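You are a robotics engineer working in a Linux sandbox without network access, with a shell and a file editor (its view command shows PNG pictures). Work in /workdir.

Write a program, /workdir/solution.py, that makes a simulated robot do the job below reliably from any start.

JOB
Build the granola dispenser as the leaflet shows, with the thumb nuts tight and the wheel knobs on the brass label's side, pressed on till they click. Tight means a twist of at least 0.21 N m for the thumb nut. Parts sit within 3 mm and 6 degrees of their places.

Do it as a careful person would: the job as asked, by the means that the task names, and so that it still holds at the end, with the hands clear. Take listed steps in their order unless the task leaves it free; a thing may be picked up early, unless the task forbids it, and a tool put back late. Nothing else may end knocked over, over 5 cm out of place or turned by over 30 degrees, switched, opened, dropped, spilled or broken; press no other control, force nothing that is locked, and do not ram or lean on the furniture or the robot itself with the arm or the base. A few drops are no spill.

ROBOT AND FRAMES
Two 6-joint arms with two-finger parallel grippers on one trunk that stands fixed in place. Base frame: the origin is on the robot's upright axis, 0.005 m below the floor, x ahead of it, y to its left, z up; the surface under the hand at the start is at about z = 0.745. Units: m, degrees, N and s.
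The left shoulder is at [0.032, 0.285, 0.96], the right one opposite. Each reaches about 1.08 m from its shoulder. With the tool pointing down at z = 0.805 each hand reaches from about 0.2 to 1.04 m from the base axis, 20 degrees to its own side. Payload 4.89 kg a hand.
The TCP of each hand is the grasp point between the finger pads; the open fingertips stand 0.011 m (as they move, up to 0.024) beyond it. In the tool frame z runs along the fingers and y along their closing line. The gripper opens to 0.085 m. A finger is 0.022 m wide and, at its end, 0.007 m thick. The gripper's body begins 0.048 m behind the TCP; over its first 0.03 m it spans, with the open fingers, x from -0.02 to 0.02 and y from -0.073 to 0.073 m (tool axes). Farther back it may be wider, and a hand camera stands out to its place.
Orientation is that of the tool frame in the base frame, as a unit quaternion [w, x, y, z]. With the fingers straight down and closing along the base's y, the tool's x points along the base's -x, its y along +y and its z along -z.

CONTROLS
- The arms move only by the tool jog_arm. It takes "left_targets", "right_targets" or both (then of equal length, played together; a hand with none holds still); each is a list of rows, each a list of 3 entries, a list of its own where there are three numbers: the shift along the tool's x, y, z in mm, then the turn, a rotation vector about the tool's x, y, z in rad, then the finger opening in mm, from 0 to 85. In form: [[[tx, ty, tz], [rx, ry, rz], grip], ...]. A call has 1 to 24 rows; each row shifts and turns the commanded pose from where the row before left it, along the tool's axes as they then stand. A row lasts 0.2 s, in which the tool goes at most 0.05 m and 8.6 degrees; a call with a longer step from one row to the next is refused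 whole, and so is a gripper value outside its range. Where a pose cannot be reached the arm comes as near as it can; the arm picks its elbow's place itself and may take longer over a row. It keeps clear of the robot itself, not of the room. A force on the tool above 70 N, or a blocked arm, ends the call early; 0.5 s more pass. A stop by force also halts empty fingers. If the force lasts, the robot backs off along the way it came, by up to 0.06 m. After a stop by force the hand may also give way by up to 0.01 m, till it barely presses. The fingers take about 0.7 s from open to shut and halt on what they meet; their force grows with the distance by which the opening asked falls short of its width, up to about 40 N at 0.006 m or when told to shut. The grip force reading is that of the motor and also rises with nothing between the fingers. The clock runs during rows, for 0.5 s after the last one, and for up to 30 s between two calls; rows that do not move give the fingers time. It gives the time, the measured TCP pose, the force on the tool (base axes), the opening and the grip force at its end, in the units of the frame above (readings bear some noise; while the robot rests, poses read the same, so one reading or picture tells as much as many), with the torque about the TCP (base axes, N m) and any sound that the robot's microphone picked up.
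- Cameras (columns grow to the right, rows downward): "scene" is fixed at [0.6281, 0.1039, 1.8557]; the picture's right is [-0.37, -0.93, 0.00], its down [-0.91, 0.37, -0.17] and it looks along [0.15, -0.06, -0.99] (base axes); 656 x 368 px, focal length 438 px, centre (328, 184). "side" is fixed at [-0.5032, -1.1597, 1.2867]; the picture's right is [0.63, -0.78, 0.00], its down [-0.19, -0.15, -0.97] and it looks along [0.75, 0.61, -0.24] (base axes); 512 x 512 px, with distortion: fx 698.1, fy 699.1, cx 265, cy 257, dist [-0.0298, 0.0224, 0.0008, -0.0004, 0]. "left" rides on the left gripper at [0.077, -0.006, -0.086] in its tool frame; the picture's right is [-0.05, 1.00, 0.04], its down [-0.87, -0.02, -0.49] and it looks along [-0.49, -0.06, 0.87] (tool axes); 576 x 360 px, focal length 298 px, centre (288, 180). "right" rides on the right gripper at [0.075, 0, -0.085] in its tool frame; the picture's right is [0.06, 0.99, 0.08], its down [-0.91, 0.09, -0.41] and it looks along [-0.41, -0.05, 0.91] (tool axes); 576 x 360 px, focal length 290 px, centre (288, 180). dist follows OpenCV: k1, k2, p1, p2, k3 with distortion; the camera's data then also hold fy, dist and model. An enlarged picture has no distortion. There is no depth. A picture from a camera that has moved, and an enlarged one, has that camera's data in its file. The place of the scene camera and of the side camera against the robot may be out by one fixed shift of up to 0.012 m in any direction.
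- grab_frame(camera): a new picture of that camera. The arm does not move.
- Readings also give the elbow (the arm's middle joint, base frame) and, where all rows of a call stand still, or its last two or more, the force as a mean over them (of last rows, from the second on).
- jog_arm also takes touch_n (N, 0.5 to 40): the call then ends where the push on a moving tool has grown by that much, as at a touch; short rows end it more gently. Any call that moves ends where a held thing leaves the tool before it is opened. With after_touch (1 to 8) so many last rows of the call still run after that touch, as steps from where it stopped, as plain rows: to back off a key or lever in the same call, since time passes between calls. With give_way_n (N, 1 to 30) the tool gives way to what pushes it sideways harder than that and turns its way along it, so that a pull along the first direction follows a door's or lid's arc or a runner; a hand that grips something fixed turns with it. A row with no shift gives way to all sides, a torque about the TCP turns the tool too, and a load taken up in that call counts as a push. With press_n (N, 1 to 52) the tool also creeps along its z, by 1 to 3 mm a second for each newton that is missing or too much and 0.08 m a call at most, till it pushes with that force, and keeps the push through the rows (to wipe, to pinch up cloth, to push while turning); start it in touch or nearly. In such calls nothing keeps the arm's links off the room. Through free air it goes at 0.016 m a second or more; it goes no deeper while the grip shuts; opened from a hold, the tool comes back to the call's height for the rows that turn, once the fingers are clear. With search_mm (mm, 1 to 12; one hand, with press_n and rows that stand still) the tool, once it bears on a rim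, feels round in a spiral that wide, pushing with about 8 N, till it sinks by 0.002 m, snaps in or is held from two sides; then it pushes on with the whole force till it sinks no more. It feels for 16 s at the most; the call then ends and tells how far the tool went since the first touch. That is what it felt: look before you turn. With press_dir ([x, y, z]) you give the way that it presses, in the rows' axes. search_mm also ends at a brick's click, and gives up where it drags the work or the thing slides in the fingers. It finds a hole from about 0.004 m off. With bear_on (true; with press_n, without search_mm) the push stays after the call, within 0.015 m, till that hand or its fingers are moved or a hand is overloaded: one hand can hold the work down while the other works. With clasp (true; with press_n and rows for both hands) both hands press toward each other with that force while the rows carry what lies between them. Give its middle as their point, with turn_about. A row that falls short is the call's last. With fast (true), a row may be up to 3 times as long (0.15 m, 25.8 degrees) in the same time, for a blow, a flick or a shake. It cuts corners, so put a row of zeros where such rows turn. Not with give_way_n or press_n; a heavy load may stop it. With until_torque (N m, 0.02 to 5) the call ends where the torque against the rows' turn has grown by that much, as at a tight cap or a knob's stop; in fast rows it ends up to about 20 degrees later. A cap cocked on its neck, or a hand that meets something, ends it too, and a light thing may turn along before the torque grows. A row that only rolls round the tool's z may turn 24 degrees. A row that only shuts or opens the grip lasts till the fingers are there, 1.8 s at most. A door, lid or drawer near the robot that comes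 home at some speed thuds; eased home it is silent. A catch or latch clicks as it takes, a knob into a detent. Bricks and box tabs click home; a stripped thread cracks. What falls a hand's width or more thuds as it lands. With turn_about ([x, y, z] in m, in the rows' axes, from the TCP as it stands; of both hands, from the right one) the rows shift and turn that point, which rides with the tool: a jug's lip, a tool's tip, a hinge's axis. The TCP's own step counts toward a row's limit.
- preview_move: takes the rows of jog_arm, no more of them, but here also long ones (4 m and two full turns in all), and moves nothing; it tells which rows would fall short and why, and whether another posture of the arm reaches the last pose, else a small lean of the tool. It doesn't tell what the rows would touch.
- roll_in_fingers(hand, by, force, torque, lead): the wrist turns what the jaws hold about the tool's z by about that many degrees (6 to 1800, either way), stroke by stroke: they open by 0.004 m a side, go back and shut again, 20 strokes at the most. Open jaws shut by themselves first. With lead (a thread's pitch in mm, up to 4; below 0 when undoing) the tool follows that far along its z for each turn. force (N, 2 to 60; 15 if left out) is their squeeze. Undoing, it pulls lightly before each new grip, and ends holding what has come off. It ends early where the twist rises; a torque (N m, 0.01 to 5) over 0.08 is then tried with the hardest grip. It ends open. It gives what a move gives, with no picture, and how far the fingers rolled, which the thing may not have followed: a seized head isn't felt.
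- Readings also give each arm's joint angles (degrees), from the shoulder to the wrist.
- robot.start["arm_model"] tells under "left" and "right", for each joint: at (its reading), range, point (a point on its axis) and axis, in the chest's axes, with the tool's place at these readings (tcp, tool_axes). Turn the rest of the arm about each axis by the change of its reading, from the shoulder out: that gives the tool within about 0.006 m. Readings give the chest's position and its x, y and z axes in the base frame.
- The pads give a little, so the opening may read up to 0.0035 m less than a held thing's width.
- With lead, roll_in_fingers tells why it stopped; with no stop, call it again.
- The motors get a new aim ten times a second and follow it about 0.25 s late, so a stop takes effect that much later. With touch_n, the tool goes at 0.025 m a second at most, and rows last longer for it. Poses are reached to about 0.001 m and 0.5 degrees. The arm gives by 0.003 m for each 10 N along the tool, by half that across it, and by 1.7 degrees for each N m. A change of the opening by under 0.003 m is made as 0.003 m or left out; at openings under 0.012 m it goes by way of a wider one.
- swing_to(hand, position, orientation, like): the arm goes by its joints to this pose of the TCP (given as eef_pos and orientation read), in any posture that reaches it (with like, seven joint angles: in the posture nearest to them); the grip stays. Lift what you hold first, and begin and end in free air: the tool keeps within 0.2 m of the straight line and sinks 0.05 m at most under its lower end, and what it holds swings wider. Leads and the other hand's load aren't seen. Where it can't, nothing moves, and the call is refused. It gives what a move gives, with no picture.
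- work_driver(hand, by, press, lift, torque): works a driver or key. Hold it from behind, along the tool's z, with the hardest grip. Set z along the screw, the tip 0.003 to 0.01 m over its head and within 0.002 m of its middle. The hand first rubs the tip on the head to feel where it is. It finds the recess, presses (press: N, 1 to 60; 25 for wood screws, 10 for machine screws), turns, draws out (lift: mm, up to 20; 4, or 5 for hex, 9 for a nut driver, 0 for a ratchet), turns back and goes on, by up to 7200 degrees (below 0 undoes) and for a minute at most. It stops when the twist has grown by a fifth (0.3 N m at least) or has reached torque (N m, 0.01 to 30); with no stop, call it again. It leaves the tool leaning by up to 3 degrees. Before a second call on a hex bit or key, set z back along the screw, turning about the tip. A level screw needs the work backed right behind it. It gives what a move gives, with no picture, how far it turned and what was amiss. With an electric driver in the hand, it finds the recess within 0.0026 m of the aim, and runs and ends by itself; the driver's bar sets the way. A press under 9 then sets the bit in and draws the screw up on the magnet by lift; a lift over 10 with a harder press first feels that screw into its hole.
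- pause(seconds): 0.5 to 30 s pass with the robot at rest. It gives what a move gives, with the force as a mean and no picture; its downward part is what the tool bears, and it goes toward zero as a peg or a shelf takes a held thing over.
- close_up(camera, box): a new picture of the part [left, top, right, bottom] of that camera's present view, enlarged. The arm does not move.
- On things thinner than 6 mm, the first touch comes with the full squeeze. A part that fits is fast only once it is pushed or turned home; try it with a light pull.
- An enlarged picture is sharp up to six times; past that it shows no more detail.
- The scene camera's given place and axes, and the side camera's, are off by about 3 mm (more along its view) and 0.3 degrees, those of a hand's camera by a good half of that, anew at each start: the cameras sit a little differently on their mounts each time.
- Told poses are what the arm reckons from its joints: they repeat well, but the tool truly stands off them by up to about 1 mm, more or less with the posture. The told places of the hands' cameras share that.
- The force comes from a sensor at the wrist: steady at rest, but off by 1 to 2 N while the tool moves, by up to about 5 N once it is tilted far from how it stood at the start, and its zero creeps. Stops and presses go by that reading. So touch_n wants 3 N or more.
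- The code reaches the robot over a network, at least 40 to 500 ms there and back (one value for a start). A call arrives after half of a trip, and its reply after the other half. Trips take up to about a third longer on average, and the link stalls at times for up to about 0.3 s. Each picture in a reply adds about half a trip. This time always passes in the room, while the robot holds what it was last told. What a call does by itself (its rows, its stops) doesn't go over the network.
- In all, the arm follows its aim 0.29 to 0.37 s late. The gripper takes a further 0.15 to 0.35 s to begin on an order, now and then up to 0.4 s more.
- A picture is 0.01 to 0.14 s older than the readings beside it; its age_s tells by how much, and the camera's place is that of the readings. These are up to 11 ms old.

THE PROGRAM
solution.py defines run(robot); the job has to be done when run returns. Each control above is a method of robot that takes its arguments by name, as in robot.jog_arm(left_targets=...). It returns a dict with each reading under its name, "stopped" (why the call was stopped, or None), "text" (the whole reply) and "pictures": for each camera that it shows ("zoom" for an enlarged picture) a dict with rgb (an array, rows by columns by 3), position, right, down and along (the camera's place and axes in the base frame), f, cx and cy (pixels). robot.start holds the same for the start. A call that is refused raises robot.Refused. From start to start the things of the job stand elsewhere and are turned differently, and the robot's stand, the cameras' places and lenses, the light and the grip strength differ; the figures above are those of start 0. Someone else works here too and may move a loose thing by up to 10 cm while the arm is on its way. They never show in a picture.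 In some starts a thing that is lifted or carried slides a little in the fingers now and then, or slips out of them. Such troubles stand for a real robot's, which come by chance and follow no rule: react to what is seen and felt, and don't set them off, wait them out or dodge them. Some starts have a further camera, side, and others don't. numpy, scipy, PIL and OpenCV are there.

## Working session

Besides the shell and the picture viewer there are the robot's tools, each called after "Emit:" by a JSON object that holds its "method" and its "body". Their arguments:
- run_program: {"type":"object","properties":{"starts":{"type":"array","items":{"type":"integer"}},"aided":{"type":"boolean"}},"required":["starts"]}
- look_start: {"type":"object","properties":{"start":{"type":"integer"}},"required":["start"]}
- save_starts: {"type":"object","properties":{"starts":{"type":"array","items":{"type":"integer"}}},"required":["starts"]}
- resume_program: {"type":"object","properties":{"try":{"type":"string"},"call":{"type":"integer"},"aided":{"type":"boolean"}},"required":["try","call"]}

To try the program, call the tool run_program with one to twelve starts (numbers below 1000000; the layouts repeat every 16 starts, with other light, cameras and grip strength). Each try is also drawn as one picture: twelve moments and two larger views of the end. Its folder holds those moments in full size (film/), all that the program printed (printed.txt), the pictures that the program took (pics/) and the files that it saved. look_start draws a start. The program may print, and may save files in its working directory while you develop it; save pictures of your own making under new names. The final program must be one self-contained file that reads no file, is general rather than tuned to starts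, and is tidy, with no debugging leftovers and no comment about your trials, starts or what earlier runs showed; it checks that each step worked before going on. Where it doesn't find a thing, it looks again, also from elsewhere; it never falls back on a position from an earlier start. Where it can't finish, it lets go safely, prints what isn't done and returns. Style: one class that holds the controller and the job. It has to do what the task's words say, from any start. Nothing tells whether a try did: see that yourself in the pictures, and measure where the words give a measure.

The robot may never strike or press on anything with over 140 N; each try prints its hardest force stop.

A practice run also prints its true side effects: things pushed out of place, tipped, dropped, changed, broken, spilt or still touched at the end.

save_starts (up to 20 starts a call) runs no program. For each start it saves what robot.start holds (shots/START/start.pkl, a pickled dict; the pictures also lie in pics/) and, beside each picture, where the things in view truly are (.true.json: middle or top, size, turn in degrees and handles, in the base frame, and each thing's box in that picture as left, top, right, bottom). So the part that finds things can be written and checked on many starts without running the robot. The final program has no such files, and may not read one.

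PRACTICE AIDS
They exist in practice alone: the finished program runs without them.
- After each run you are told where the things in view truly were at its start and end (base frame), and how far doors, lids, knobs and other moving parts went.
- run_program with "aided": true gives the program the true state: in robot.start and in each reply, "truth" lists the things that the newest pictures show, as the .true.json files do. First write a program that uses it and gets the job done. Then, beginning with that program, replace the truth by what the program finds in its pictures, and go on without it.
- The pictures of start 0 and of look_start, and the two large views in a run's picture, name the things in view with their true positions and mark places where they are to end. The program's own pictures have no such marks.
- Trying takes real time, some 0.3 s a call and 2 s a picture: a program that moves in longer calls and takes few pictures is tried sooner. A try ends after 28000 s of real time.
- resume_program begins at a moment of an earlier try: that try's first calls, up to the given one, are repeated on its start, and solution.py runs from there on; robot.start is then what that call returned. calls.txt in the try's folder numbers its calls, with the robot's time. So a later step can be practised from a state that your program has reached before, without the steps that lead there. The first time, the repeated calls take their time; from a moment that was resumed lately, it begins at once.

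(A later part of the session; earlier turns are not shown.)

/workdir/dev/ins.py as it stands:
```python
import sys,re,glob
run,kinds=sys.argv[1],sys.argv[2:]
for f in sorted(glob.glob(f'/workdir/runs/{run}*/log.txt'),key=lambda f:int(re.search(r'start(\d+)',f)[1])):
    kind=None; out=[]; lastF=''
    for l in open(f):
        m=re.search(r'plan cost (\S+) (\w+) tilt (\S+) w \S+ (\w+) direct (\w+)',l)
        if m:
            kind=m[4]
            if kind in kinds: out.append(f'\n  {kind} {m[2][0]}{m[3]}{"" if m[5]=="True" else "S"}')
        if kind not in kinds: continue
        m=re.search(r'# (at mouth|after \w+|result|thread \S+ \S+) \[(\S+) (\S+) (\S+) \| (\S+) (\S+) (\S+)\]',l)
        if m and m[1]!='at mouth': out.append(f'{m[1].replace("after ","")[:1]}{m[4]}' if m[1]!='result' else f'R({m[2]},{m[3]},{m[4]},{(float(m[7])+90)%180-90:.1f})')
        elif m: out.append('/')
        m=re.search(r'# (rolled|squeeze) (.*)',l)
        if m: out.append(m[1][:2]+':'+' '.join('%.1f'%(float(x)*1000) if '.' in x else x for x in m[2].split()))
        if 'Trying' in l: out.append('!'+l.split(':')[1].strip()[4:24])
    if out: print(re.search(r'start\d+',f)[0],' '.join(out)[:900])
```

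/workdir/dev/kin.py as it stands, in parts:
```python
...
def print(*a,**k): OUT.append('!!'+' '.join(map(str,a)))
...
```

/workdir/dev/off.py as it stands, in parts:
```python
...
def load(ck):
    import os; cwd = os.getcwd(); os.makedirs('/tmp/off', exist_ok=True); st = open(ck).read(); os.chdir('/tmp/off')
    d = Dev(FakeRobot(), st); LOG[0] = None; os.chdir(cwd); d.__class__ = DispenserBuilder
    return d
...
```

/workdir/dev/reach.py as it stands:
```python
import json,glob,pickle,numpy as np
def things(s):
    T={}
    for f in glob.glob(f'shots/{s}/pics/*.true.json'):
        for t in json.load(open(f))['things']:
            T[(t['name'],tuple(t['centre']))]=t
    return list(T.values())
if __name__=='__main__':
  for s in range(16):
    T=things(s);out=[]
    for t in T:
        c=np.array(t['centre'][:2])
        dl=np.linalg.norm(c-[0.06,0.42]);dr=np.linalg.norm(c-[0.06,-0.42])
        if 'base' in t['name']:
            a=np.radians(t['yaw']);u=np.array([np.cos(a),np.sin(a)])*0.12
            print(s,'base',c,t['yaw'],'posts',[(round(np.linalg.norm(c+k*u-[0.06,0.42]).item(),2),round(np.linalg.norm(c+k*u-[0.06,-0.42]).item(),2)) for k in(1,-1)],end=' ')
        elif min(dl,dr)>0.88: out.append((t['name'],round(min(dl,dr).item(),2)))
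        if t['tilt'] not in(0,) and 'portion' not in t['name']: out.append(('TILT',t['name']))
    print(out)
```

Emit:
{"method": "run_program", "body": {"starts": [91,92,93,94,95,96,97,98,99,100,101,102]}}

```text
start 91: the program ran to its end; ended at 1176 s after 440 calls; force stops 0; side effects: none; picture: runs/033_start91/film.png
truly, at the start (base frame, m): granola dispenser base middle [0.818, 0.09, 0.783], turned -92.0 degrees; bridge plate middle [0.649, 0.192, 0.736], turned 109.0 degrees; crumb dish middle [0.663, 0.527, 0.739], turned 79.0 degrees; granola chute middle [0.958, 0.205, 0.768], turned -53.0 degrees; portion wheel middle [0.69, 0.435, 0.749], turned -61.0 degrees; granola hopper middle [0.805, 0.576, 0.789], turned 53.0 degrees; hopper lid middle [0.805, -0.27, 0.744], turned -165.0 degrees; crumb dish middle [0.803, -0.13, 0.739], turned -133.0 degrees; granola chute middle [1.024, 0.025, 0.768], turned 176.0 degrees; portion wheel middle [0.853, 0.377, 0.749], turned 33.0 degrees; granola hopper middle [0.976, -0.274, 0.789], turned -142.0 degrees; hopper lid middle [0.971, 0.12, 0.744], turned -154.0 degrees; thumb nut middle [0.738, 0.275, 0.738], turned -145.0 degrees; wheel knob middle [0.569, 0.445, 0.742], turned 137.0 degrees; thumb nut middle [0.861, -0.32, 0.738], turned 89.0 degrees; wheel knob middle [0.696, -0.269, 0.742], turned -81.0 degrees
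truly, at the end (base frame, m): granola dispenser base middle [0.818, 0.09, 0.783], turned -92.0 degrees; bridge plate middle [0.818, 0.09, 0.819], turned 88.0 degrees; crumb dish middle [0.82, 0.141, 0.754], turned -92.0 degrees; granola chute middle [0.817, 0.039, 0.839], turned -91.0 degrees; portion wheel middle [0.81, 0.04, 0.849], turned -91.0 degrees; granola hopper middle [0.821, 0.14, 0.923], turned -92.0 degrees; hopper lid middle [0.82, 0.14, 0.988], turned -92.0 degrees; crumb dish middle [0.816, 0.04, 0.754], turned 88.0 degrees; granola chute middle [0.82, 0.141, 0.839], turned 88.0 degrees; portion wheel middle [0.813, 0.141, 0.849], turned -92.0 degrees; granola hopper middle [0.817, 0.039, 0.923], turned -91.0 degrees; hopper lid middle [0.816, 0.039, 0.988], turned -91.0 degrees; thumb nut middle [0.822, 0.214, 0.831], turned 159.0 degrees; wheel knob middle [0.779, 0.142, 0.849], turned 88.0 degrees; thumb nut middle [0.814, -0.035, 0.831], turned 75.0 degrees; wheel knob middle [0.775, 0.041, 0.849], turned 89.0 degrees
The dispenser is built.

start 92: the program ran to its end; ended at 1198 s after 422 calls; force stops 0; side effects: none; picture: runs/033_start92/film.png
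truly, at the start (base frame, m): granola dispenser base middle [0.816, -0.201, 0.78], turned -8.0 degrees; bridge plate middle [0.624, -0.156, 0.735], turned -92.0 degrees; crumb dish middle [0.685, 0.148, 0.738], turned 17.0 degrees; granola chute middle [0.917, 0.182, 0.766], turned 174.0 degrees; portion wheel middle [0.733, 0.276, 0.748], turned -72.0 degrees; granola hopper middle [0.927, 0.059, 0.785], turned -26.0 degrees; hopper lid middle [1.016, -0.085, 0.743], turned 9.0 degrees; crumb dish middle [0.797, -0.007, 0.738], turned 40.0 degrees; granola chute middle [0.706, -0.574, 0.766], turned 179.0 degrees; portion wheel middle [0.87, -0.452, 0.748], turned -62.0 degrees; granola hopper middle [0.87, -0.579, 0.785], turned -151.0 degrees; hopper lid middle [0.769, -0.383, 0.743], turned -96.0 degrees; thumb nut middle [0.657, -0.401, 0.737], turned -86.0 degrees; wheel knob middle [0.607, -0.633, 0.741], turned 52.0 degrees; thumb nut middle [0.662, 0.034, 0.737], turned -146.0 degrees; wheel knob middle [0.758, 0.362, 0.741], turned 139.0 degrees
truly, at the end (base frame, m): granola dispenser base middle [0.788, -0.201, 0.78], turned -8.0 degrees; bridge plate middle [0.788, -0.201, 0.813], turned 172.0 degrees; crumb dish middle [0.835, -0.207, 0.753], turned -8.0 degrees; granola chute middle [0.74, -0.195, 0.833], turned 172.0 degrees; portion wheel middle [0.739, -0.202, 0.842], turned -8.0 degrees; granola hopper middle [0.741, -0.194, 0.913], turned -8.0 degrees; hopper lid middle [0.741, -0.194, 0.974], turned -8.0 degrees; crumb dish middle [0.74, -0.194, 0.753], turned -8.0 degrees; granola chute middle [0.835, -0.208, 0.833], turned 172.0 degrees; portion wheel middle [0.834, -0.215, 0.842], turned -8.0 degrees; granola hopper middle [0.835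, -0.208, 0.913], turned 172.0 degrees; hopper lid middle [0.836, -0.209, 0.974], turned -8.0 degrees; thumb nut middle [0.671, -0.184, 0.825], turned 59.0 degrees; wheel knob middle [0.829, -0.247, 0.842], turned 172.0 degrees; thumb nut middle [0.905, -0.218, 0.825], turned -46.0 degrees; wheel knob middle [0.734, -0.234, 0.842], turned -8.0 degrees
The dispenser is built.

start 93: the program ran to its end; ended at 1381 s after 478 calls; force stops 0; side effects: none; picture: runs/033_start93/film.png
truly, at the start (base frame, m): granola dispenser base middle [0.907, 0.144, 0.79], turned 17.0 degrees; bridge plate middle [0.665, 0.143, 0.744], turned -73.0 degrees; crumb dish middle [0.596, 0.449, 0.747], turned -73.0 degrees; granola chute middle [0.874, 0.616, 0.776], turned 160.0 degrees; portion wheel middle [0.786, 0.532, 0.757], turned -109.0 degrees; granola hopper middle [0.861, 0.429, 0.796], turned -85.0 degrees; hopper lid middle [0.768, 0.273, 0.752], turned -162.0 degrees; crumb dish middle [0.737, -0.052, 0.747], turned 161.0 degrees; granola chute middle [1.072, -0.11, 0.776], turned 37.0 degrees; portion wheel middle [1.001, -0.101, 0.757], turned -32.0 degrees; granola hopper middle [0.934, -0.032, 0.796], turned 17.0 degrees; hopper lid middle [0.957, -0.264, 0.752], turned -15.0 degrees; thumb nut middle [0.658, 0.573, 0.746], turned -15.0 degrees; wheel knob middle [0.748, 0.432, 0.751], turned -106.0 degrees; thumb nut middle [0.772, -0.241, 0.746], turned -116.0 degrees; wheel knob middle [0.785, -0.355, 0.751], turned -72.0 degrees
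truly, at the end (base frame, m): granola dispenser base middle [0.776, 0.143, 0.79], turned 7.0 degrees; bridge plate middle [0.775, 0.144, 0.824], turned 7.0 degrees; crumb dish middle [0.727, 0.138, 0.762], turned -173.0 degrees; granola chute middle [0.823, 0.15, 0.844], turned 7.0 degrees; portion wheel middle [0.824, 0.143, 0.854], turned 8.0 degrees; granola hopper middle [0.823, 0.151, 0.925], turned -173.0 degrees; hopper lid middle [0.726, 0.138, 0.988], turned 7.0 degrees; crumb dish middle [0.823, 0.15, 0.762], turned -173.0 degrees; granola chute middle [0.726, 0.138, 0.844], turned 7.0 degrees; portion wheel middle [0.727, 0.131, 0.854], turned 8.0 degrees; granola hopper middle [0.726, 0.138, 0.925], turned 7.0 degrees; hopper lid middle [0.822, 0.15, 0.988], turned 7.0 degrees; thumb nut middle [0.895, 0.159, 0.836], turned 36.0 degrees; wheel knob middle [0.732, 0.098, 0.854], turned -172.0 degrees; thumb nut middle [0.656, 0.129, 0.836], turned 9.0 degrees; wheel knob middle [0.828, 0.11, 0.854], turned -172.0 degrees
Trying again: the fingers missed the dish.
Trying again: the wheel lies the other way round.
Trying again: the wheel lies the other way round.
The dispenser is built.

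start 94: the program ran to its end; ended at 1399 s after 459 calls; force stops 0; side effects: none; picture: runs/033_start94/film.png
truly, at the start (base frame, m): granola dispenser base middle [0.908, 0.148, 0.785], turned 168.0 degrees; bridge plate middle [0.662, 0.089, 0.738], turned -85.0 degrees; crumb dish middle [0.806, 0.306, 0.741], turned -81.0 degrees; granola chute middle [0.901, 0.338, 0.77], turned 55.0 degrees; portion wheel middle [0.614, 0.418, 0.751], turned -87.0 degrees; granola hopper middle [0.857, 0.465, 0.791], turned -117.0 degrees; hopper lid middle [0.595, 0.525, 0.746], turned 45.0 degrees; crumb dish middle [0.757, -0.319, 0.741], turned 152.0 degrees; granola chute middle [0.891, -0.336, 0.77], turned 176.0 degrees; portion wheel middle [0.812, -0.146, 0.751], turned -33.0 degrees; granola hopper middle [1.058, -0.173, 0.791], turned 77.0 degrees; hopper lid middle [0.696, -0.139, 0.746], turned 174.0 degrees; thumb nut middle [0.723, -0.239, 0.74], turned -122.0 degrees; wheel knob middle [0.66, 0.287, 0.745], turned -14.0 degrees; thumb nut middle [0.807, 0.572, 0.74], turned -173.0 degrees; wheel knob middle [0.771, -0.061, 0.745], turned -179.0 degrees
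truly, at the end (base frame, m): granola dispenser base middle [0.762, 0.149, 0.785], turned 168.0 degrees; bridge plate middle [0.761, 0.148, 0.82], turned -12.0 degrees; crumb dish middle [0.81, 0.138, 0.756], turned 168.0 degrees; granola chute middle [0.712, 0.159, 0.841], turned -12.0 degrees; portion wheel middle [0.812, 0.145, 0.85], turned 168.0 degrees; granola hopper middle [0.811, 0.138, 0.924], turned 168.0 degrees; hopper lid middle [0.711, 0.159, 0.989], turned 168.0 degrees; crumb dish middle [0.712, 0.16, 0.756], turned 168.0 degrees; granola chute middle [0.81, 0.138, 0.841], turned 168.0 degrees; portion wheel middle [0.714, 0.167, 0.85], turned 168.0 degrees; granola hopper middle [0.711, 0.159, 0.924], turned 168.0 degrees; hopper lid middle [0.811, 0.139, 0.989], turned 168.0 degrees; thumb nut middle [0.641, 0.175, 0.832], turned 88.0 degrees; wheel knob middle [0.819, 0.179, 0.85], turned -12.0 degrees; thumb nut middle [0.883, 0.122, 0.832], turned 117.0 degrees; wheel knob middle [0.721, 0.2, 0.85], turned 39.0 degrees
Trying again: the wheel lies the other way round.
Trying again: the wheel lies the other way round.
The dispenser is built.

start 95: the program ran to its end; ended at 1470 s after 454 calls; force stops 0; side effects: none; picture: runs/033_start95/film.png
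truly, at the start (base frame, m): granola dispenser base middle [0.817, -0.075, 0.792], turned -94.0 degrees; bridge plate middle [0.642, -0.092, 0.744], turned -96.0 degrees; crumb dish middle [0.725, 0.233, 0.747], turned 106.0 degrees; granola chute middle [0.784, 0.358, 0.777], turned -100.0 degrees; portion wheel middle [0.873, 0.268, 0.758], turned -131.0 degrees; granola hopper middle [0.953, 0.161, 0.798], turned -16.0 degrees; hopper lid middle [0.834, 0.161, 0.752], turned -117.0 degrees; crumb dish middle [0.713, -0.621, 0.747], turned -164.0 degrees; granola chute middle [1.038, -0.267, 0.777], turned -10.0 degrees; portion wheel middle [0.865, -0.459, 0.758], turned -71.0 degrees; granola hopper middle [0.966, -0.18, 0.798], turned 124.0 degrees; hopper lid middle [0.75, -0.304, 0.752], turned 27.0 degrees; thumb nut middle [0.746, 0.145, 0.746], turned 62.0 degrees; wheel knob middle [0.9, 0.335, 0.751], turned -94.0 degrees; thumb nut middle [0.66, -0.426, 0.746], turned 164.0 degrees; wheel knob middle [0.659, -0.375, 0.751], turned 102.0 degrees
truly, at the end (base frame, m): granola dispenser base middle [0.817, -0.075, 0.792], turned -94.0 degrees; bridge plate middle [0.818, -0.075, 0.828], turned -95.0 degrees; crumb dish middle [0.822, -0.024, 0.763], turned -94.0 degrees; granola chute middle [0.822, -0.024, 0.849], turned -95.0 degrees; portion wheel middle [0.806, -0.126, 0.858], turned -94.0 degrees; granola hopper middle [0.821, -0.025, 0.934], turned -95.0 degrees; hopper lid middle [0.813, -0.127, 0.999], turned -94.0 degrees; crumb dish middle [0.813, -0.126, 0.763], turned -94.0 degrees; granola chute middle [0.813, -0.126, 0.849], turned 86.0 degrees; portion wheel middle [0.815, -0.024, 0.858], turned -95.0 degrees; granola hopper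 middle [0.814, -0.127, 0.934], turned -94.0 degrees; hopper lid middle [0.821, -0.025, 0.999], turned 85.0 degrees; thumb nut middle [0.827, 0.051, 0.84], turned -174.0 degrees; wheel knob middle [0.78, -0.021, 0.858], turned 85.0 degrees; thumb nut middle [0.808, -0.2, 0.84], turned -12.0 degrees; wheel knob middle [0.771, -0.123, 0.858], turned 86.0 degrees
Trying again: the wheel lies the other way round.
Trying again: the wheel lies the other way round.
The dispenser is built.

start 96: the program ran to its end; ended at 1387 s after 468 calls; force stops 0; side effects: none; picture: runs/033_start96/film.png
truly, at the start (base frame, m): granola dispenser base middle [0.87, -0.112, 0.795], turned 166.0 degrees; bridge plate middle [0.654, -0.132, 0.75], turned -108.0 degrees; crumb dish middle [0.775, 0.146, 0.753], turned -113.0 degrees; granola chute middle [1.089, 0.274, 0.781], turned 21.0 degrees; portion wheel middle [0.838, 0.241, 0.763], turned -118.0 degrees; granola hopper middle [1.011, 0.121, 0.8], turned 37.0 degrees; hopper lid middle [0.801, -0.488, 0.758], turned -43.0 degrees; crumb dish middle [0.752, -0.276, 0.753], turned -79.0 degrees; granola chute middle [0.572, -0.447, 0.781], turned -141.0 degrees; portion wheel middle [0.871, 0.126, 0.763], turned 168.0 degrees; granola hopper middle [0.671, -0.525, 0.8], turned 70.0 degrees; hopper lid middle [1.001, -0.276, 0.758], turned 178.0 degrees; thumb nut middle [0.912, 0.335, 0.752], turned -67.0 degrees; wheel knob middle [0.775, 0.23, 0.756], turned 77.0 degrees; thumb nut middle [0.571, -0.356, 0.752], turned -83.0 degrees; wheel knob middle [0.899, -0.498, 0.756], turned 172.0 degrees
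truly, at the end (base frame, m): granola dispenser base middle [0.768, -0.14, 0.795], turned 175.0 degrees; bridge plate middle [0.767, -0.141, 0.829], turned 175.0 degrees; crumb dish middle [0.815, -0.144, 0.768], turned 175.0 degrees; granola chute middle [0.72, -0.137, 0.848], turned -5.0 degrees; portion wheel middle [0.72, -0.13, 0.858], turned 175.0 degrees; granola hopper middle [0.719, -0.138, 0.928], turned -5.0 degrees; hopper lid middle [0.816, -0.145, 0.99], turned -5.0 degrees; crumb dish middle [0.72, -0.136, 0.768], turned -5.0 degrees; granola chute middle [0.816, -0.145, 0.848], turned -5.0 degrees; portion wheel middle [0.817, -0.138, 0.858], turned 175.0 degrees; granola hopper middle [0.816, -0.145, 0.928], turned 175.0 degrees; hopper lid middle [0.719, -0.138, 0.99], turned 175.0 degrees; thumb nut middle [0.65, -0.13, 0.84], turned 16.0 degrees; wheel knob middle [0.82, -0.105, 0.857], turned -5.0 degrees; thumb nut middle [0.886, -0.151, 0.84], turned 59.0 degrees; wheel knob middle [0.723, -0.098, 0.857], turned -5.0 degrees
Trying again: the fingers missed the dish.
The dispenser is built.

start 97: the program ran to its end; ended at 1697 s after 625 calls; force stops 0; side effects: none; picture: runs/033_start97/film.png
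truly, at the start (base frame, m): granola dispenser base middle [0.883, -0.054, 0.793], turned -105.0 degrees; bridge plate middle [0.74, -0.011, 0.746], turned 73.0 degrees; crumb dish middle [0.903, 0.182, 0.749], turned 18.0 degrees; granola chute middle [0.961, 0.373, 0.778], turned 135.0 degrees; portion wheel middle [0.775, 0.384, 0.76], turned -125.0 degrees; granola hopper middle [0.97, 0.277, 0.799], turned 101.0 degrees; hopper lid middle [0.747, 0.476, 0.754], turned -83.0 degrees; crumb dish middle [0.651, -0.442, 0.749], turned -64.0 degrees; granola chute middle [0.904, -0.311, 0.778], turned 43.0 degrees; portion wheel middle [0.741, -0.352, 0.76], turned -100.0 degrees; granola hopper middle [1.063, -0.117, 0.799], turned 60.0 degrees; hopper lid middle [0.797, -0.458, 0.754], turned 103.0 degrees; thumb nut middle [0.935, 0.444, 0.748], turned -5.0 degrees; wheel knob middle [0.743, 0.166, 0.753], turned -108.0 degrees; thumb nut middle [0.801, -0.289, 0.748], turned 1.0 degrees; wheel knob middle [0.698, -0.301, 0.753], turned -33.0 degrees
truly, at the end (base frame, m): granola dispenser base middle [0.857, -0.041, 0.793], turned -95.0 degrees; bridge plate middle [0.857, -0.041, 0.828], turned 85.0 degrees; crumb dish middle [0.854, -0.091, 0.765], turned -95.0 degrees; granola chute middle [0.852, -0.09, 0.849], turned 85.0 degrees; portion wheel middle [0.854, 0.01, 0.858], turned -96.0 degrees; granola hopper middle [0.861, 0.009, 0.932], turned 84.0 degrees; hopper lid middle [0.851, -0.09, 0.996], turned -95.0 degrees; crumb dish middle [0.862, 0.008, 0.765], turned 85.0 degrees; granola chute middle [0.861, 0.009, 0.849], turned 85.0 degrees; portion wheel middle [0.845, -0.089, 0.858], turned -95.0 degrees; granola hopper middle [0.852,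 -0.09, 0.932], turned 85.0 degrees; hopper lid middle [0.861, 0.009, 0.996], turned 84.0 degrees; thumb nut middle [0.869, 0.081, 0.84], turned -71.0 degrees; wheel knob middle [0.811, -0.086, 0.858], turned -95.0 degrees; thumb nut middle [0.847, -0.164, 0.84], turned -62.0 degrees; wheel knob middle [0.82, 0.014, 0.858], turned 84.0 degrees
Trying again: the knob slipped out of the fingers.
Trying again: the knob slipped out of the fingers.
Trying again: the hopper doesn't go in.
Trying again: the fingers missed the lid.
The dispenser is built.

start 98: the program ran to its end; ended at 1196 s after 471 calls; force stops 0; side effects: none; picture: runs/033_start98/film.png
truly, at the start (base frame, m): granola dispenser base middle [0.904, 0.167, 0.795], turned 76.0 degrees; bridge plate middle [0.667, 0.039, 0.748], turned -62.0 degrees; crumb dish middle [0.615, 0.279, 0.751], turned 0.0 degrees; granola chute middle [0.849, 0.525, 0.78], turned 74.0 degrees; portion wheel middle [0.725, 0.597, 0.762], turned -152.0 degrees; granola hopper middle [0.586, 0.504, 0.8], turned 112.0 degrees; hopper lid middle [0.993, -0.148, 0.756], turned 4.0 degrees; crumb dish middle [0.807, -0.031, 0.751], turned 106.0 degrees; granola chute middle [0.716, -0.328, 0.78], turned -118.0 degrees; portion wheel middle [0.75, -0.173, 0.762], turned -95.0 degrees; granola hopper middle [0.891, -0.337, 0.8], turned 109.0 degrees; hopper lid middle [0.708, 0.465, 0.756], turned -1.0 degrees; thumb nut middle [0.914, -0.048, 0.751], turned 29.0 degrees; wheel knob middle [0.663, 0.403, 0.755], turned 154.0 degrees; thumb nut middle [0.678, -0.251, 0.751], turned 20.0 degrees; wheel knob middle [0.743, 0.14, 0.755], turned 38.0 degrees
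truly, at the end (base frame, m): granola dispenser base middle [0.787, 0.224, 0.795], turned 141.0 degrees; bridge plate middle [0.786, 0.224, 0.829], turned 142.0 degrees; crumb dish middle [0.749, 0.254, 0.767], turned 141.0 degrees; granola chute middle [0.748, 0.255, 0.85], turned 141.0 degrees; portion wheel middle [0.83, 0.199, 0.859], turned 142.0 degrees; granola hopper middle [0.747, 0.255, 0.932], turned -39.0 degrees; hopper lid middle [0.825, 0.192, 0.995], turned 142.0 degrees; crumb dish middle [0.825, 0.192, 0.767], turned -39.0 degrees; granola chute middle [0.826, 0.193, 0.85], turned -38.0 degrees; portion wheel middle [0.753, 0.26, 0.859], turned 141.0 degrees; granola hopper middle [0.825, 0.193, 0.932], turned 142.0 degrees; hopper lid middle [0.748, 0.255, 0.995], turned -39.0 degrees; thumb nut middle [0.882, 0.148, 0.841], turned -66.0 degrees; wheel knob middle [0.774, 0.286, 0.859], turned 141.0 degrees; thumb nut middle [0.692, 0.3, 0.841], turned -28.0 degrees; wheel knob middle [0.851, 0.225, 0.859], turned -38.0 degrees
Trying again: the wheel lies the other way round.
Trying again: the wheel lies the other way round.
The dispenser is built.

start 99: the program ran to its end; ended at 1208 s after 431 calls; force stops 0; side effects: none; picture: runs/033_start99/film.png
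truly, at the start (base frame, m): granola dispenser base middle [0.941, -0.336, 0.786], turned 0.0 degrees; bridge plate middle [0.721, -0.189, 0.738], turned -100.0 degrees; crumb dish middle [0.742, 0.03, 0.741], turned -24.0 degrees; granola chute middle [0.964, -0.19, 0.771], turned -5.0 degrees; portion wheel middle [0.917, 0.089, 0.752], turned -128.0 degrees; granola hopper middle [0.919, -0.087, 0.792], turned -159.0 degrees; hopper lid middle [0.907, 0.225, 0.747], turned -25.0 degrees; crumb dish middle [0.635, -0.518, 0.741], turned -147.0 degrees; granola chute middle [0.586, -0.637, 0.771], turned 87.0 degrees; portion wheel middle [0.72, -0.617, 0.752], turned -72.0 degrees; granola hopper middle [0.935, -0.629, 0.792], turned -68.0 degrees; hopper lid middle [0.785, -0.508, 0.747], turned 18.0 degrees; thumb nut middle [0.818, 0.024, 0.741], turned -55.0 degrees; wheel knob middle [0.727, -0.675, 0.745], turned -124.0 degrees; thumb nut middle [0.934, -0.762, 0.741], turned 49.0 degrees; wheel knob middle [0.825, -0.058, 0.745], turned -71.0 degrees
truly, at the end (base frame, m): granola dispenser base middle [0.809, -0.38, 0.786], turned 0.0 degrees; bridge plate middle [0.809, -0.381, 0.822], turned 180.0 degrees; crumb dish middle [0.86, -0.38, 0.757], turned 0.0 degrees; granola chute middle [0.757, -0.381, 0.842], turned 0.0 degrees; portion wheel middle [0.758, -0.388, 0.852], turned 0.0 degrees; granola hopper middle [0.86, -0.381, 0.927], turned 179.0 degrees; hopper lid middle [0.758, -0.381, 0.992], turned 180.0 degrees; crumb dish middle [0.758, -0.38, 0.757], turned 180.0 degrees; granola chute middle [0.859, -0.381, 0.842], turned -1.0 degrees; portion wheel middle [0.859, -0.39, 0.852], turned -2.0 degrees; granola hopper middle [0.758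, -0.38, 0.927], turned 0.0 degrees; hopper lid middle [0.86, -0.382, 0.992], turned -1.0 degrees; thumb nut middle [0.934, -0.38, 0.834], turned 111.0 degrees; wheel knob middle [0.758, -0.423, 0.852], turned 180.0 degrees; thumb nut middle [0.684, -0.38, 0.834], turned -115.0 degrees; wheel knob middle [0.858, -0.424, 0.852], turned 178.0 degrees
The dispenser is built.

start 100: the program ran to its end; ended at 1395 s after 476 calls; force stops 0; side effects: none; picture: runs/033_start100/film.png
truly, at the start (base frame, m): granola dispenser base middle [0.849, -0.152, 0.787], turned -91.0 degrees; bridge plate middle [0.701, -0.1, 0.741], turned -98.0 degrees; crumb dish middle [0.75, 0.097, 0.744], turned -6.0 degrees; granola chute middle [0.999, 0.194, 0.773], turned -7.0 degrees; portion wheel middle [0.77, 0.21, 0.754], turned -98.0 degrees; granola hopper middle [1.033, -0.188, 0.793], turned -5.0 degrees; hopper lid middle [0.868, 0.098, 0.749], turned -29.0 degrees; crumb dish middle [0.689, -0.353, 0.744], turned -54.0 degrees; granola chute middle [0.926, -0.536, 0.773], turned -177.0 degrees; portion wheel middle [0.803, -0.468, 0.754], turned -73.0 degrees; granola hopper middle [0.945, -0.36, 0.793], turned 145.0 degrees; hopper lid middle [0.785, -0.369, 0.749], turned -105.0 degrees; thumb nut middle [0.686, 0.168, 0.743], turned -135.0 degrees; wheel knob middle [0.616, -0.395, 0.747], turned -108.0 degrees; thumb nut middle [0.89, 0.265, 0.743], turned 155.0 degrees; wheel knob middle [0.754, -0.521, 0.747], turned -159.0 degrees
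truly, at the end (base frame, m): granola dispenser base middle [0.849, -0.152, 0.787], turned -91.0 degrees; bridge plate middle [0.849, -0.152, 0.822], turned -91.0 degrees; crumb dish middle [0.85, -0.103, 0.759], turned 89.0 degrees; granola chute middle [0.848, -0.201, 0.842], turned -91.0 degrees; portion wheel middle [0.842, -0.103, 0.851], turned -91.0 degrees; granola hopper middle [0.85, -0.103, 0.924], turned 89.0 degrees; hopper lid middle [0.848, -0.201, 0.987], turned 89.0 degrees; crumb dish middle [0.848, -0.201, 0.759], turned 88.0 degrees; granola chute middle [0.85, -0.103, 0.842], turned -91.0 degrees; portion wheel middle [0.841, -0.201, 0.851], turned -91.0 degrees; granola hopper middle [0.848, -0.201, 0.924], turned -91.0 degrees; hopper lid middle [0.85, -0.103, 0.987], turned -91.0 degrees; thumb nut middle [0.852, -0.03, 0.834], turned 42.0 degrees; wheel knob middle [0.809, -0.102, 0.851], turned -91.0 degrees; thumb nut middle [0.846, -0.273, 0.834], turned -59.0 degrees; wheel knob middle [0.807, -0.2, 0.851], turned -91.0 degrees
Trying again: the fingers missed the dish.
The dispenser is built.

start 101: the program ran to its end; ended at 1350 s after 461 calls; force stops 0; side effects: none; picture: runs/033_start101/film.png
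truly, at the start (base frame, m): granola dispenser base middle [0.84, 0.025, 0.786], turned -64.0 degrees; bridge plate middle [0.667, 0.006, 0.738], turned -84.0 degrees; crumb dish middle [0.776, 0.292, 0.741], turned -3.0 degrees; granola chute middle [0.684, 0.207, 0.77], turned 75.0 degrees; portion wheel middle [0.7, 0.529, 0.752], turned 131.0 degrees; granola hopper middle [0.909, 0.28, 0.791], turned 122.0 degrees; hopper lid middle [0.652, 0.372, 0.746], turned 131.0 degrees; crumb dish middle [0.98, -0.229, 0.741], turned 97.0 degrees; granola chute middle [1.036, -0.351, 0.77], turned 160.0 degrees; portion wheel middle [0.813, -0.305, 0.752], turned -85.0 degrees; granola hopper middle [0.982, 0.064, 0.791], turned 49.0 degrees; hopper lid middle [0.802, -0.22, 0.746], turned -75.0 degrees; thumb nut middle [0.586, 0.292, 0.74], turned 110.0 degrees; wheel knob middle [0.659, -0.298, 0.745], turned -88.0 degrees; thumb nut middle [0.583, 0.226, 0.74], turned -51.0 degrees; wheel knob middle [0.739, -0.424, 0.745], turned 169.0 degrees
truly, at the end (base frame, m): granola dispenser base middle [0.813, 0.024, 0.786], turned -64.0 degrees; bridge plate middle [0.813, 0.024, 0.821], turned -64.0 degrees; crumb dish middle [0.836, -0.021, 0.757], turned -64.0 degrees; granola chute middle [0.835, -0.02, 0.841], turned 116.0 degrees; portion wheel middle [0.784, 0.066, 0.851], turned -63.0 degrees; granola hopper middle [0.836, -0.021, 0.925], turned 116.0 degrees; hopper lid middle [0.836, -0.02, 0.989], turned 116.0 degrees; crumb dish middle [0.792, 0.069, 0.757], turned -64.0 degrees; granola chute middle [0.791, 0.07, 0.841], turned -64.0 degrees; portion wheel middle [0.828, -0.024, 0.851], turned -63.0 degrees; granola hopper middle [0.792, 0.07,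 0.925], turned -64.0 degrees; hopper lid middle [0.791, 0.07, 0.989], turned -64.0 degrees; thumb nut middle [0.868, -0.087, 0.833], turned -83.0 degrees; wheel knob middle [0.798, -0.039, 0.851], turned 117.0 degrees; thumb nut middle [0.759, 0.135, 0.833], turned -82.0 degrees; wheel knob middle [0.754, 0.051, 0.851], turned -63.0 degrees
Trying again: the wheel lies the other way round.
The dispenser is built.

start 102: the program ran to its end; ended at 1362 s after 479 calls; force stops 0; side effects: none; picture: runs/033_start102/film.png
truly, at the start (base frame, m): granola dispenser base middle [0.924, 0.031, 0.801], turned 176.0 degrees; bridge plate middle [0.68, 0.022, 0.755], turned -103.0 degrees; crumb dish middle [0.767, 0.47, 0.758], turned 63.0 degrees; granola chute middle [0.634, 0.418, 0.786], turned -124.0 degrees; portion wheel middle [0.74, 0.339, 0.768], turned -109.0 degrees; granola hopper middle [0.892, 0.251, 0.807], turned 10.0 degrees; hopper lid middle [0.757, 0.245, 0.763], turned -150.0 degrees; crumb dish middle [0.695, -0.312, 0.758], turned 31.0 degrees; granola chute middle [0.844, -0.438, 0.786], turned 81.0 degrees; portion wheel middle [0.787, -0.266, 0.768], turned -93.0 degrees; granola hopper middle [1.055, -0.187, 0.807], turned -64.0 degrees; hopper lid middle [0.914, -0.183, 0.763], turned -165.0 degrees; thumb nut middle [0.675, 0.505, 0.757], turned -177.0 degrees; wheel knob middle [0.66, -0.207, 0.761], turned 106.0 degrees; thumb nut middle [0.923, 0.408, 0.757], turned -61.0 degrees; wheel knob middle [0.642, -0.524, 0.761], turned 46.0 degrees
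truly, at the end (base frame, m): granola dispenser base middle [0.75, 0.105, 0.801], turned 176.0 degrees; bridge plate middle [0.749, 0.105, 0.835], turned 176.0 degrees; crumb dish middle [0.799, 0.1, 0.773], turned -4.0 degrees; granola chute middle [0.798, 0.102, 0.855], turned 175.0 degrees; portion wheel middle [0.7, 0.117, 0.865], turned 175.0 degrees; granola hopper middle [0.798, 0.102, 0.937], turned -5.0 degrees; hopper lid middle [0.699, 0.11, 1.0], turned 175.0 degrees; crumb dish middle [0.7, 0.108, 0.773], turned -5.0 degrees; granola chute middle [0.7, 0.11, 0.855], turned 175.0 degrees; portion wheel middle [0.799, 0.109, 0.865], turned 175.0 degrees; granola hopper middle [0.699, 0.11, 0.937], turned -5.0 degrees; hopper lid middle [0.797, 0.102, 1.0], turned 175.0 degrees; thumb nut middle [0.87, 0.095, 0.847], turned 5.0 degrees; wheel knob middle [0.802, 0.142, 0.865], turned 175.0 degrees; thumb nut middle [0.629, 0.114, 0.847], turned 118.0 degrees; wheel knob middle [0.703, 0.15, 0.865], turned -5.0 degrees
Trying again: the fingers missed the chute.
The dispenser is built.
```

```bash
cd /workdir; python3 dev/ins.py 033 bridge hopper lid | tr -d '\n' | sed 's/start/\nstart/g' | sed 's/R([^)]*)//g' | cut -c1-420
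```

```text
start91   bridge r-10 / d0.0    hopper l0 / h8.1 d-0.0    hopper r-20 / h7.9 d0.3    lid r-30 / h2.7 d-0.2    lid l-38 / h2.1 d0.1 
start92   bridge r10 / d0.4    lid r-30S   hopper r0 / h11.3 d0.0    hopper l-20 / h7.3 d0.5    lid r-20 / h2.0 d-0.2    lid r30 / h2.6 d0.2 
start93   bridge l-10 / d8.9 w0.6    hopper l0 / h7.6 d-0.1    hopper r-20 / h7.0 d0.3    lid r-30 / h2.6 d-0.0    lid l20 / h2.3 d0.2 
start94   bridge l-10 / d5.4 w0.6    hopper l0 / h7.7 d-0.2    hopper r-30S   hopper r-20 / h8.6 d0.5    lid r-30 / h2.4 d0.1    lid l20 / h2.0 d0.2 
start95   bridge r0 / d0.1    hopper r-38S   hopper l-30 / h8.3 d0.5    hopper r-20 / h7.9 d0.3    lid r-20 / h2.9 d0.2    lid l-30 / h2.8 d0.2 
start96   bridge r0 / d-0.2    hopper r0 / h7.3 d-0.2    hopper l-45 / h7.2 d1.0    lid r-20 / h2.2 d-0.5    lid r-20 / h1.9 d-0.4 
start97   bridge r-10 / d0.2    hopper l-38 / h18.4 d11.9 p11.6 s3.4 / h8.0 d0.8    hopper r-52 / h17.1 d17.0 p16.5 s15.9 / h10.9 d10.8 p10.8 s10.8 !hopper doesn't go in   hopper r-45 / h7.7 d0.3    lid r-20 !fingers missed the l   lid r-20 / h2.6 d0.6    lid l-30 / h3.0 d-0.2 
start98   bridge l0 / d9.7 w0.4    hopper l0 / h8.4 d0.8    hopper r0S   hopper l0 / h7.4 d0.6    lid l20 / h2.5 d0.3    lid r-20S   lid r-30 / h2.5 d0.2 
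start99   bridge r-10 / d0.2    hopper r-10 / h11.4 d11.6 p-0.4    hopper r-10 / h7.8 d-0.1    lid r20 / h2.6 d-0.4    lid l10S   lid r20 / h2.2 d0.1 
start100   bridge r0 / d5.6 w-0.2    hopper r-30S   hopper r-10 / h7.3 d-0.1    hopper r-10 / h7.6 d0.5    lid r-20 / h2.0 d-0.5    lid r-30 / h2.4 d-0.4 
start101   bridge l0 / d10.1 w0.5    hopper l-20 / h7.6 d0.3    hopper l-20S   hopper l0 / h7.9 d0.6    lid l-30 / h2.3 d0.3    lid r-20 / h2.2 d0.2 
start102   bridge r-30 / d0.4    hopper l0 / h7.8 d0.3    hopper r-30S   hopper r-10 / h11.0 d11.0 p10.8 s0.2    lid r-20 / h2.4 d-0.1    lid l10 / h2.0 d-0.3 
```

```bash
cd /workdir && python3 dev/ins.py 033 nut knob | tr -d '\n' | sed 's/start/\nstart/g' | sed 's/R([^)]*)//g' | cut -c1-420; echo; python3 dev/ins.py 033 dish chute wheel | tr -d '\n' | sed 's/start/\nstart/g' | sed 's/R([^)]*)//g' | cut -c1-320
```

```text
start91   nut l0 t6.4 ro:2.8 1050 ro:1.5 1842    nut r0 t6.9 ro:2.6 1050 ro:1.2 1842    knob l60 t0.0  sq:80.1 80.1 1 0   knob l60 t-0.9  sq:79.6 80.1 1 0
start92   nut r0 t7.0 ro:3.5 1050 ro:1.6 1950 ro:1.5 2029    nut r0 t6.3 ro:4.4 1050 ro:3.8 1950 ro:4.0 2029    knob r60 t8.5 t-0.6  sq:75.5 75.9 1 0   knob r-45 t8.8 t-0.7  sq:75.5 75.9 1 0
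start93   nut l0 t11.2 t12.2 t7.8 ro:5.7 1050 ro:2.7 1950 ro:1.1 2411    nut r0 t8.0 ro:6.4 1050 ro:4.4 1950 ro:3.1 2436    knob r60 t-0.1  sq:76.8 77.3 1 0   knob l-45 t-0.2  sq:77.1 77.3 1 0
start94   nut l0 t9.1 ro:6.3 1050 ro:3.5 1950 ro:2.4 2539    nut r0 t10.1 ro:8.6 1050 ro:5.8 1950 ro:3.9 2699    knob l-45 t-0.1  sq:79.2 79.5 1 0   knob l-45 t0.0  sq:79.2 79.5 1 0
start95   nut l0 t12.4 t13.2 t8.3 ro:5.5 1050 ro:2.9 1950 ro:1.4 2385    nut r0 t8.5 ro:6.0 1060 ro:4.0 1950 ro:3.0 2385    knob l60 t-0.2  sq:80.8 81.0 1 0   knob l60 t10.5 t-0.0  sq:80.8 81.0 1 0
start96   nut r0 t7.6 ro:4.7 1050 ro:2.2 1950 ro:1.4 2382    nut l0 t12.5 t12.7 t8.3 ro:5.6 1050 ro:3.4 1950 ro:2.6 2382    knob l60 t-0.4  sq:76.0 76.1 1 0   knob r-45 t-0.0  sq:76.0 76.1 1 0
start97   nut l0 t12.9 t8.8 ro:6.2 1050 ro:4.0 1950 ro:2.6 2563    nut r0 t8.9 ro:5.8 1050 ro:3.7 1950 ro:2.6 2588    knob r60 t10.3 t0.9  sq:79.4 79.3 1 0   knob r60 !knob slipped out of    knob l45S !knob slipped out of    knob l60 t-0.1  sq:79.4 79.3 1 0
start98   nut l0 t6.0 ro:2.5 1060 ro:-0.2 1905    nut l-20S   nut l0 t12.5 t12.5 t12.3 t12.2 t5.9 ro:2.6 1050 ro:-0.7 1895    knob l-45 t0.0  sq:78.1 78.2 1 0   knob l-45 t0.3  sq:78.1 78.2 1 0
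start99   nut r0 t10.7 t12.9 t12.8 t7.9 ro:4.2 1060 ro:0.6 1960 ro:0.1 2321    nut r-10S   nut r0 t8.2 ro:5.2 1040 ro:2.8 1940 ro:1.7 2322    knob r-45 t-0.6  sq:80.3 80.2 1 0   knob r-45 t9.1 t-0.4  sq:80.3 80.2 1 0
start100   nut r0 t12.0 t7.1 ro:3.8 1050 ro:1.5 1950 ro:0.3 2311    nut l0S   nut r0 t8.0 ro:5.6 1050 ro:3.1 1950 ro:1.8 2311    knob r60 t0.2  sq:77.6 78.0 1 0   knob r60 t0.3  sq:77.6 78.0 1 0
start101   nut r0 t9.7 ro:9.3 1050 ro:6.0 1950 ro:5.3 2311    nut l0 t8.1 ro:5.4 1040 ro:3.1 1940 ro:2.5 2175    knob l60 t9.5 t-0.1  sq:79.5 79.6 1 0   knob r60 t0.4  sq:79.2 79.6 1 0
start102   nut l0 t6.7 ro:3.7 1040 ro:1.1 1885    nut l0 t11.7 t6.3 ro:1.8 1050 ro:-2.9 1895    knob l-45 t-1.2  sq:77.6 77.7 1 0   knob r60 t-0.4  sq:77.6 77.7 1 0


start91   dish l10 / d-0.2    dish r0 / d0.2    chute l-38S   chute l0 / d18.8 p-0.5    chute l-10 / d19.6 p19.6 s0.2    wheel l0 / d-0.3    wheel l0 / d-0.0 
start92   dish r0 / d0.0    dish r0 / d0.3    chute r0 / d18.9 p18.9 s1.9    chute l-10 / d0.3    wheel r0 / d-0.6    wheel r45 / d-0.1 
start93   dish l-10 !fingers missed the d   dish l-10 / d-0.1    dish l0 / d2.7 p2.5 s-0.9    chute l0 / d-0.3    chute r-45 / d19.3 p19.3 s0.6    wheel l0 / d-0.5 !wheel lies the other   wheel r-20S   wheel r0 / d-0.3 !wheel lies the other
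start94   dish l-10 / d1.3    dish r0S   dish l-20 / d1.0    chute r-20 / d19.2 p19.2 s-0.2    chute l0 / d20.0 p19.9 s1.4    wheel l-10 !wheel lies the other   wheel l0 / d0.3    wheel r0 / d0.0 !wheel lies the other
start95   dish l0 / d-0.1    dish r10 / d-0.5    chute l-10 / d-0.1    chute r-30 / d20.4 p20.3 s1.5    wheel r0 / d0.7 !wheel lies the other   wheel l10 / d0.4 !wheel lies the other
start96   dish r-10 !fingers missed the d   dish r-10 / d-0.4    dish r0 / d-1.0    chute r0 / d18.2 p18.2 s0.5    chute l-45 / d19.5 p19.4 s1.2    wheel l0 / d1.0    wheel l0 / d-0.4 
start97   dish r-20 / d0.1    dish l-10S   dish r0 / d2.6 p0.6    chute r-10 / d0.2    chute l-30 / d20.2 p20.2 s1.3    wheel l0 / d0.6    wheel r0 / d0.8 
start98   dish l0 / d0.1    dish l0 / d-0.6    chute l0 / d-0.1    chute l-30 / d19.8 p19.8 s0.5    wheel l10 / d0.2 !wheel lies the other   wheel l0 !wheel lies the other   wheel l0 / d0.4 
start99   dish r-10 / d-0.2    dish r-20 / d-0.4    chute r0 / d-0.4    chute r-10 / d-0.3    wheel r0 / d0.2    wheel r30 / d-0.4 
start100   dish r0 / d0.1    dish r0 !fingers missed the d   dish r0 / d0.2    chute r0 / d18.9 p18.8 s-0.2    chute l-20S   chute r0 / d-0.1    wheel r-20 / d-0.3    wheel r0 / d0.0 
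start101   dish l-10 / d0.7    dish r-20S   dish l10 / d0.3    chute l-10 / d0.2    chute r-30 / d19.6 p19.6 s0.5    wheel r0 / d0.2    wheel l0 !wheel lies the other   wheel l0 / d0.3 
start102   dish l-20 / d0.0    dish r-20 / d-0.1    chute l0 / d19.3 p19.3 s0.2    chute r0 !fingers missed the c   chute r0 / d-0.2    wheel r0 / d-0.5    wheel l0 / d-0.4 
```

```bash
cd /workdir && cat dev/kin.py dev/kall.sh; python3 - <<'E'
import json,numpy as np
for s in range(16):
    T=json.load(open(f'/workdir/shots/{s}/pics/000_scene.true.json'))['things']
    P=np.array([t['centre'][:2] for t in T])
    print(s,len(T),'base',T[0]['centre'][:2],T[0]['yaw'],'bridge',T[1]['centre'][:2],T[1]['yaw'],'range',P.min(0),P.max(0),'wheels',[t['yaw'] for t in T if 'portion' in t['name']])
E
```

```text
exec(open('/workdir/dev/off.py').read())
from reach import things
cv2.setNumThreads(1)
OUT=[]
def note(*a):
    if a[0]=='plan cost': OUT.append(f"{a[2][0]}{a[4]}:{a[1]:.1f}{'' if a[-1] else 'S'}")
    if a[0]=='draw': OUT.append('DRAW '+a[1]+' %.3f>%.3f t%d'%a[2:])
def print(*a,**k): OUT.append('!!'+' '.join(map(str,a)))
class Kin(DispenserBuilder):
    def __init__(self,s):
        st=pickle.load(open(f'shots/{s}/start.pkl','rb')); r=FakeRobot(); r.start=st; r.Refused=KeyboardInterrupt
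        self.P={}; self.J={}; self.W={h:0.085 for h in HANDS}; self.state=st
        for h in HANDS: self.P[h]=DispenserBuilder.tool(self,h); self.J[h]=DispenserBuilder.joints(self,h)
        super().__init__(r); self.from_truth(things(s)); self.rows=0; self.want=0
        self.bounds=ConvexHull(np.concatenate([carry(self.sized(t.pose),self.corners[t.kind]) for t in self.things])[:,:2]).equations
        L=SimpleNamespace(kind='leaflet',pose=None,side=None,lost=True); self.find(self.view('scene',st['pictures']['scene']),L); self.things.append(L); L.lost=False
    def tool(self,h): return self.P[h]
    def joints(self,h): return self.J[h]
    def width(self,h): return self.W[h]
    def jog(self,h,poses,still=0,**o):
        for p in poses:
            j=arm_joints(h,p); self.rows+=1
            if j is None:
                if 'IK' not in OUT[-1:]: OUT.append('IK')
            else: self.J[h]=j
            self.P[h]=self.aim[h]=p
        self.W[h]=self.opening[h] or self.want
        if self.opening[h]==0.055: self.snaps+=1; self.W[h]=0.08
        return dict(stopped=None,text='')
    def pick(self,t,g): self.want=g.hold.width; super().pick(t,g)
    def look_at(self,h,t,*a):
        lens=self.lenses[h]
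        v=SimpleNamespace(pose=self.tool(h)@self.mount[h],f=lens['f'],centre=np.array([lens['cx'],lens['cy']]),size=np.array([576,360]),screens=[(finger_screen(self.width(h)),self.tool(h))])
        n=len(self.outline(v,t.kind,self.sized(t.pose),self.screens(t))[0])
        if n<45: OUT.append(f'({t.kind} {n}pts)')
        return True
    def look_in_hand(self,h): pass
    def insert(self,h,seat): self.advance(h,seat,self.short(h,seat)); return True
    slip_on=insert
    def screw_on(self,h,seat):
        self.insert(h,seat); j=self.J[h].copy(); m=1
        for a in range(-170,171,20):
            j[5]=a; b=arm_balls(h,j,0.04)[32:]; m=min(m,self.room_around(b,self.standing()))
        if m<0.03: OUT.append('sweep %.3f'%m)
        return True
    def set_down(self,h,pose):
        t=self.held[h]; self.travel(h,shift(z=0.025)@pose@inv(t.in_hand)); self.advance(h,shift(),0.025); self.release(h,pose)
if __name__=='__main__':
  for s in eval(sys.argv[1]):
    k=Kin(s); t0=time.time(); OUT.clear()
    for h in HANDS: k.park(h)
    for st in k.steps():
        if not st[0].startswith('sec'): OUT.append('|'+st[0].replace('first ','')[:2])
        try:
            for _ in range(4):
                if st[1](*st[2:]): break
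            else: OUT.append('LOOP'); break
        except RuntimeError as e: OUT.append('FAIL '+str(e)); break
    builtins.print(s,' '.join(OUT),'rows',k.rows,'t',round(time.time()-t0),flush=True)
cd /workdir; export OMP_NUM_THREADS=1; (timeout 570 python3 dev/kin.py "range(0,16,2)" > /tmp/k0 2>&1 & timeout 570 python3 dev/kin.py "range(1,16,2)" > /tmp/k1 2>&1; wait); cat /tmp/k0 /tmp/k1 | sort -n | sed 's/ 0.0 | 0.00 0.00//; s/|ma |/|/g'
0 16 base [0.87, -0.111] 166.0 bridge [0.654, -0.132] -108.0 range [ 0.571 -0.525] [1.089 0.335] wheels [-118.0, 168.0]
1 16 base [0.883, -0.054] -105.0 bridge [0.74, -0.011] 73.0 range [ 0.651 -0.458] [1.063 0.476] wheels [-125.0, -100.0]
2 16 base [0.904, 0.167] 76.0 bridge [0.667, 0.039] -62.0 range [ 0.586 -0.336] [0.993 0.598] wheels [-152.0, -95.0]
3 16 base [0.941, -0.336] 0.0 bridge [0.721, -0.189] -100.0 range [ 0.586 -0.762] [0.964 0.225] wheels [-128.0, -72.0]
4 16 base [0.849, -0.152] -91.0 bridge [0.701, -0.1] -98.0 range [ 0.616 -0.536] [1.033 0.265] wheels [-98.0, -73.0]
5 16 base [0.84, 0.025] -64.0 bridge [0.667, 0.006] -84.0 range [ 0.583 -0.424] [1.036 0.529] wheels [131.0, -85.0]
6 16 base [0.924, 0.031] 176.0 bridge [0.68, 0.022] -103.0 range [ 0.634 -0.524] [1.055 0.505] wheels [-109.0, -93.0]
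7 16 base [0.817, 0.15] -79.0 bridge [0.654, 0.105] -69.0 range [ 0.587 -0.259] [1.055 0.611] wheels [-79.0, -110.0]
8 16 base [0.834, 0.053] -72.0 bridge [0.651, -0.156] 71.0 range [ 0.634 -0.42 ] [0.975 0.343] wheels [-106.0, -77.0]
9 16 base [0.956, 0.328] -168.0 bridge [0.68, 0.185] -78.0 range [ 0.662 -0.232] [1.007 0.765] wheels [-83.0, 107.0]
10 16 base [0.825, 0.025] -100.0 bridge [0.661, 0.004] -75.0 range [ 0.642 -0.389] [1.082 0.467] wheels [66.0, -69.0]
11 16 base [0.818, 0.09] -92.0 bridge [0.649, 0.192] 109.0 range [ 0.569 -0.32 ] [1.024 0.576] wheels [-61.0, 33.0]
12 16 base [0.816, -0.201] -8.0 bridge [0.624, -0.156] -92.0 range [ 0.607 -0.633] [1.016 0.362] wheels [-72.0, -62.0]
13 16 base [0.907, 0.144] 17.0 bridge [0.665, 0.142] -73.0 range [ 0.596 -0.355] [1.072 0.616] wheels [-109.0, -32.0]
14 16 base [0.908, 0.148] 168.0 bridge [0.662, 0.089] -85.0 range [ 0.595 -0.336] [1.058 0.572] wheels [-87.0, -33.0]
15 16 base [0.817, -0.075] -94.0 bridge [0.642, -0.092] -96.0 range [ 0.642 -0.621] [1.038 0.358] wheels [-131.0, -71.0]
```

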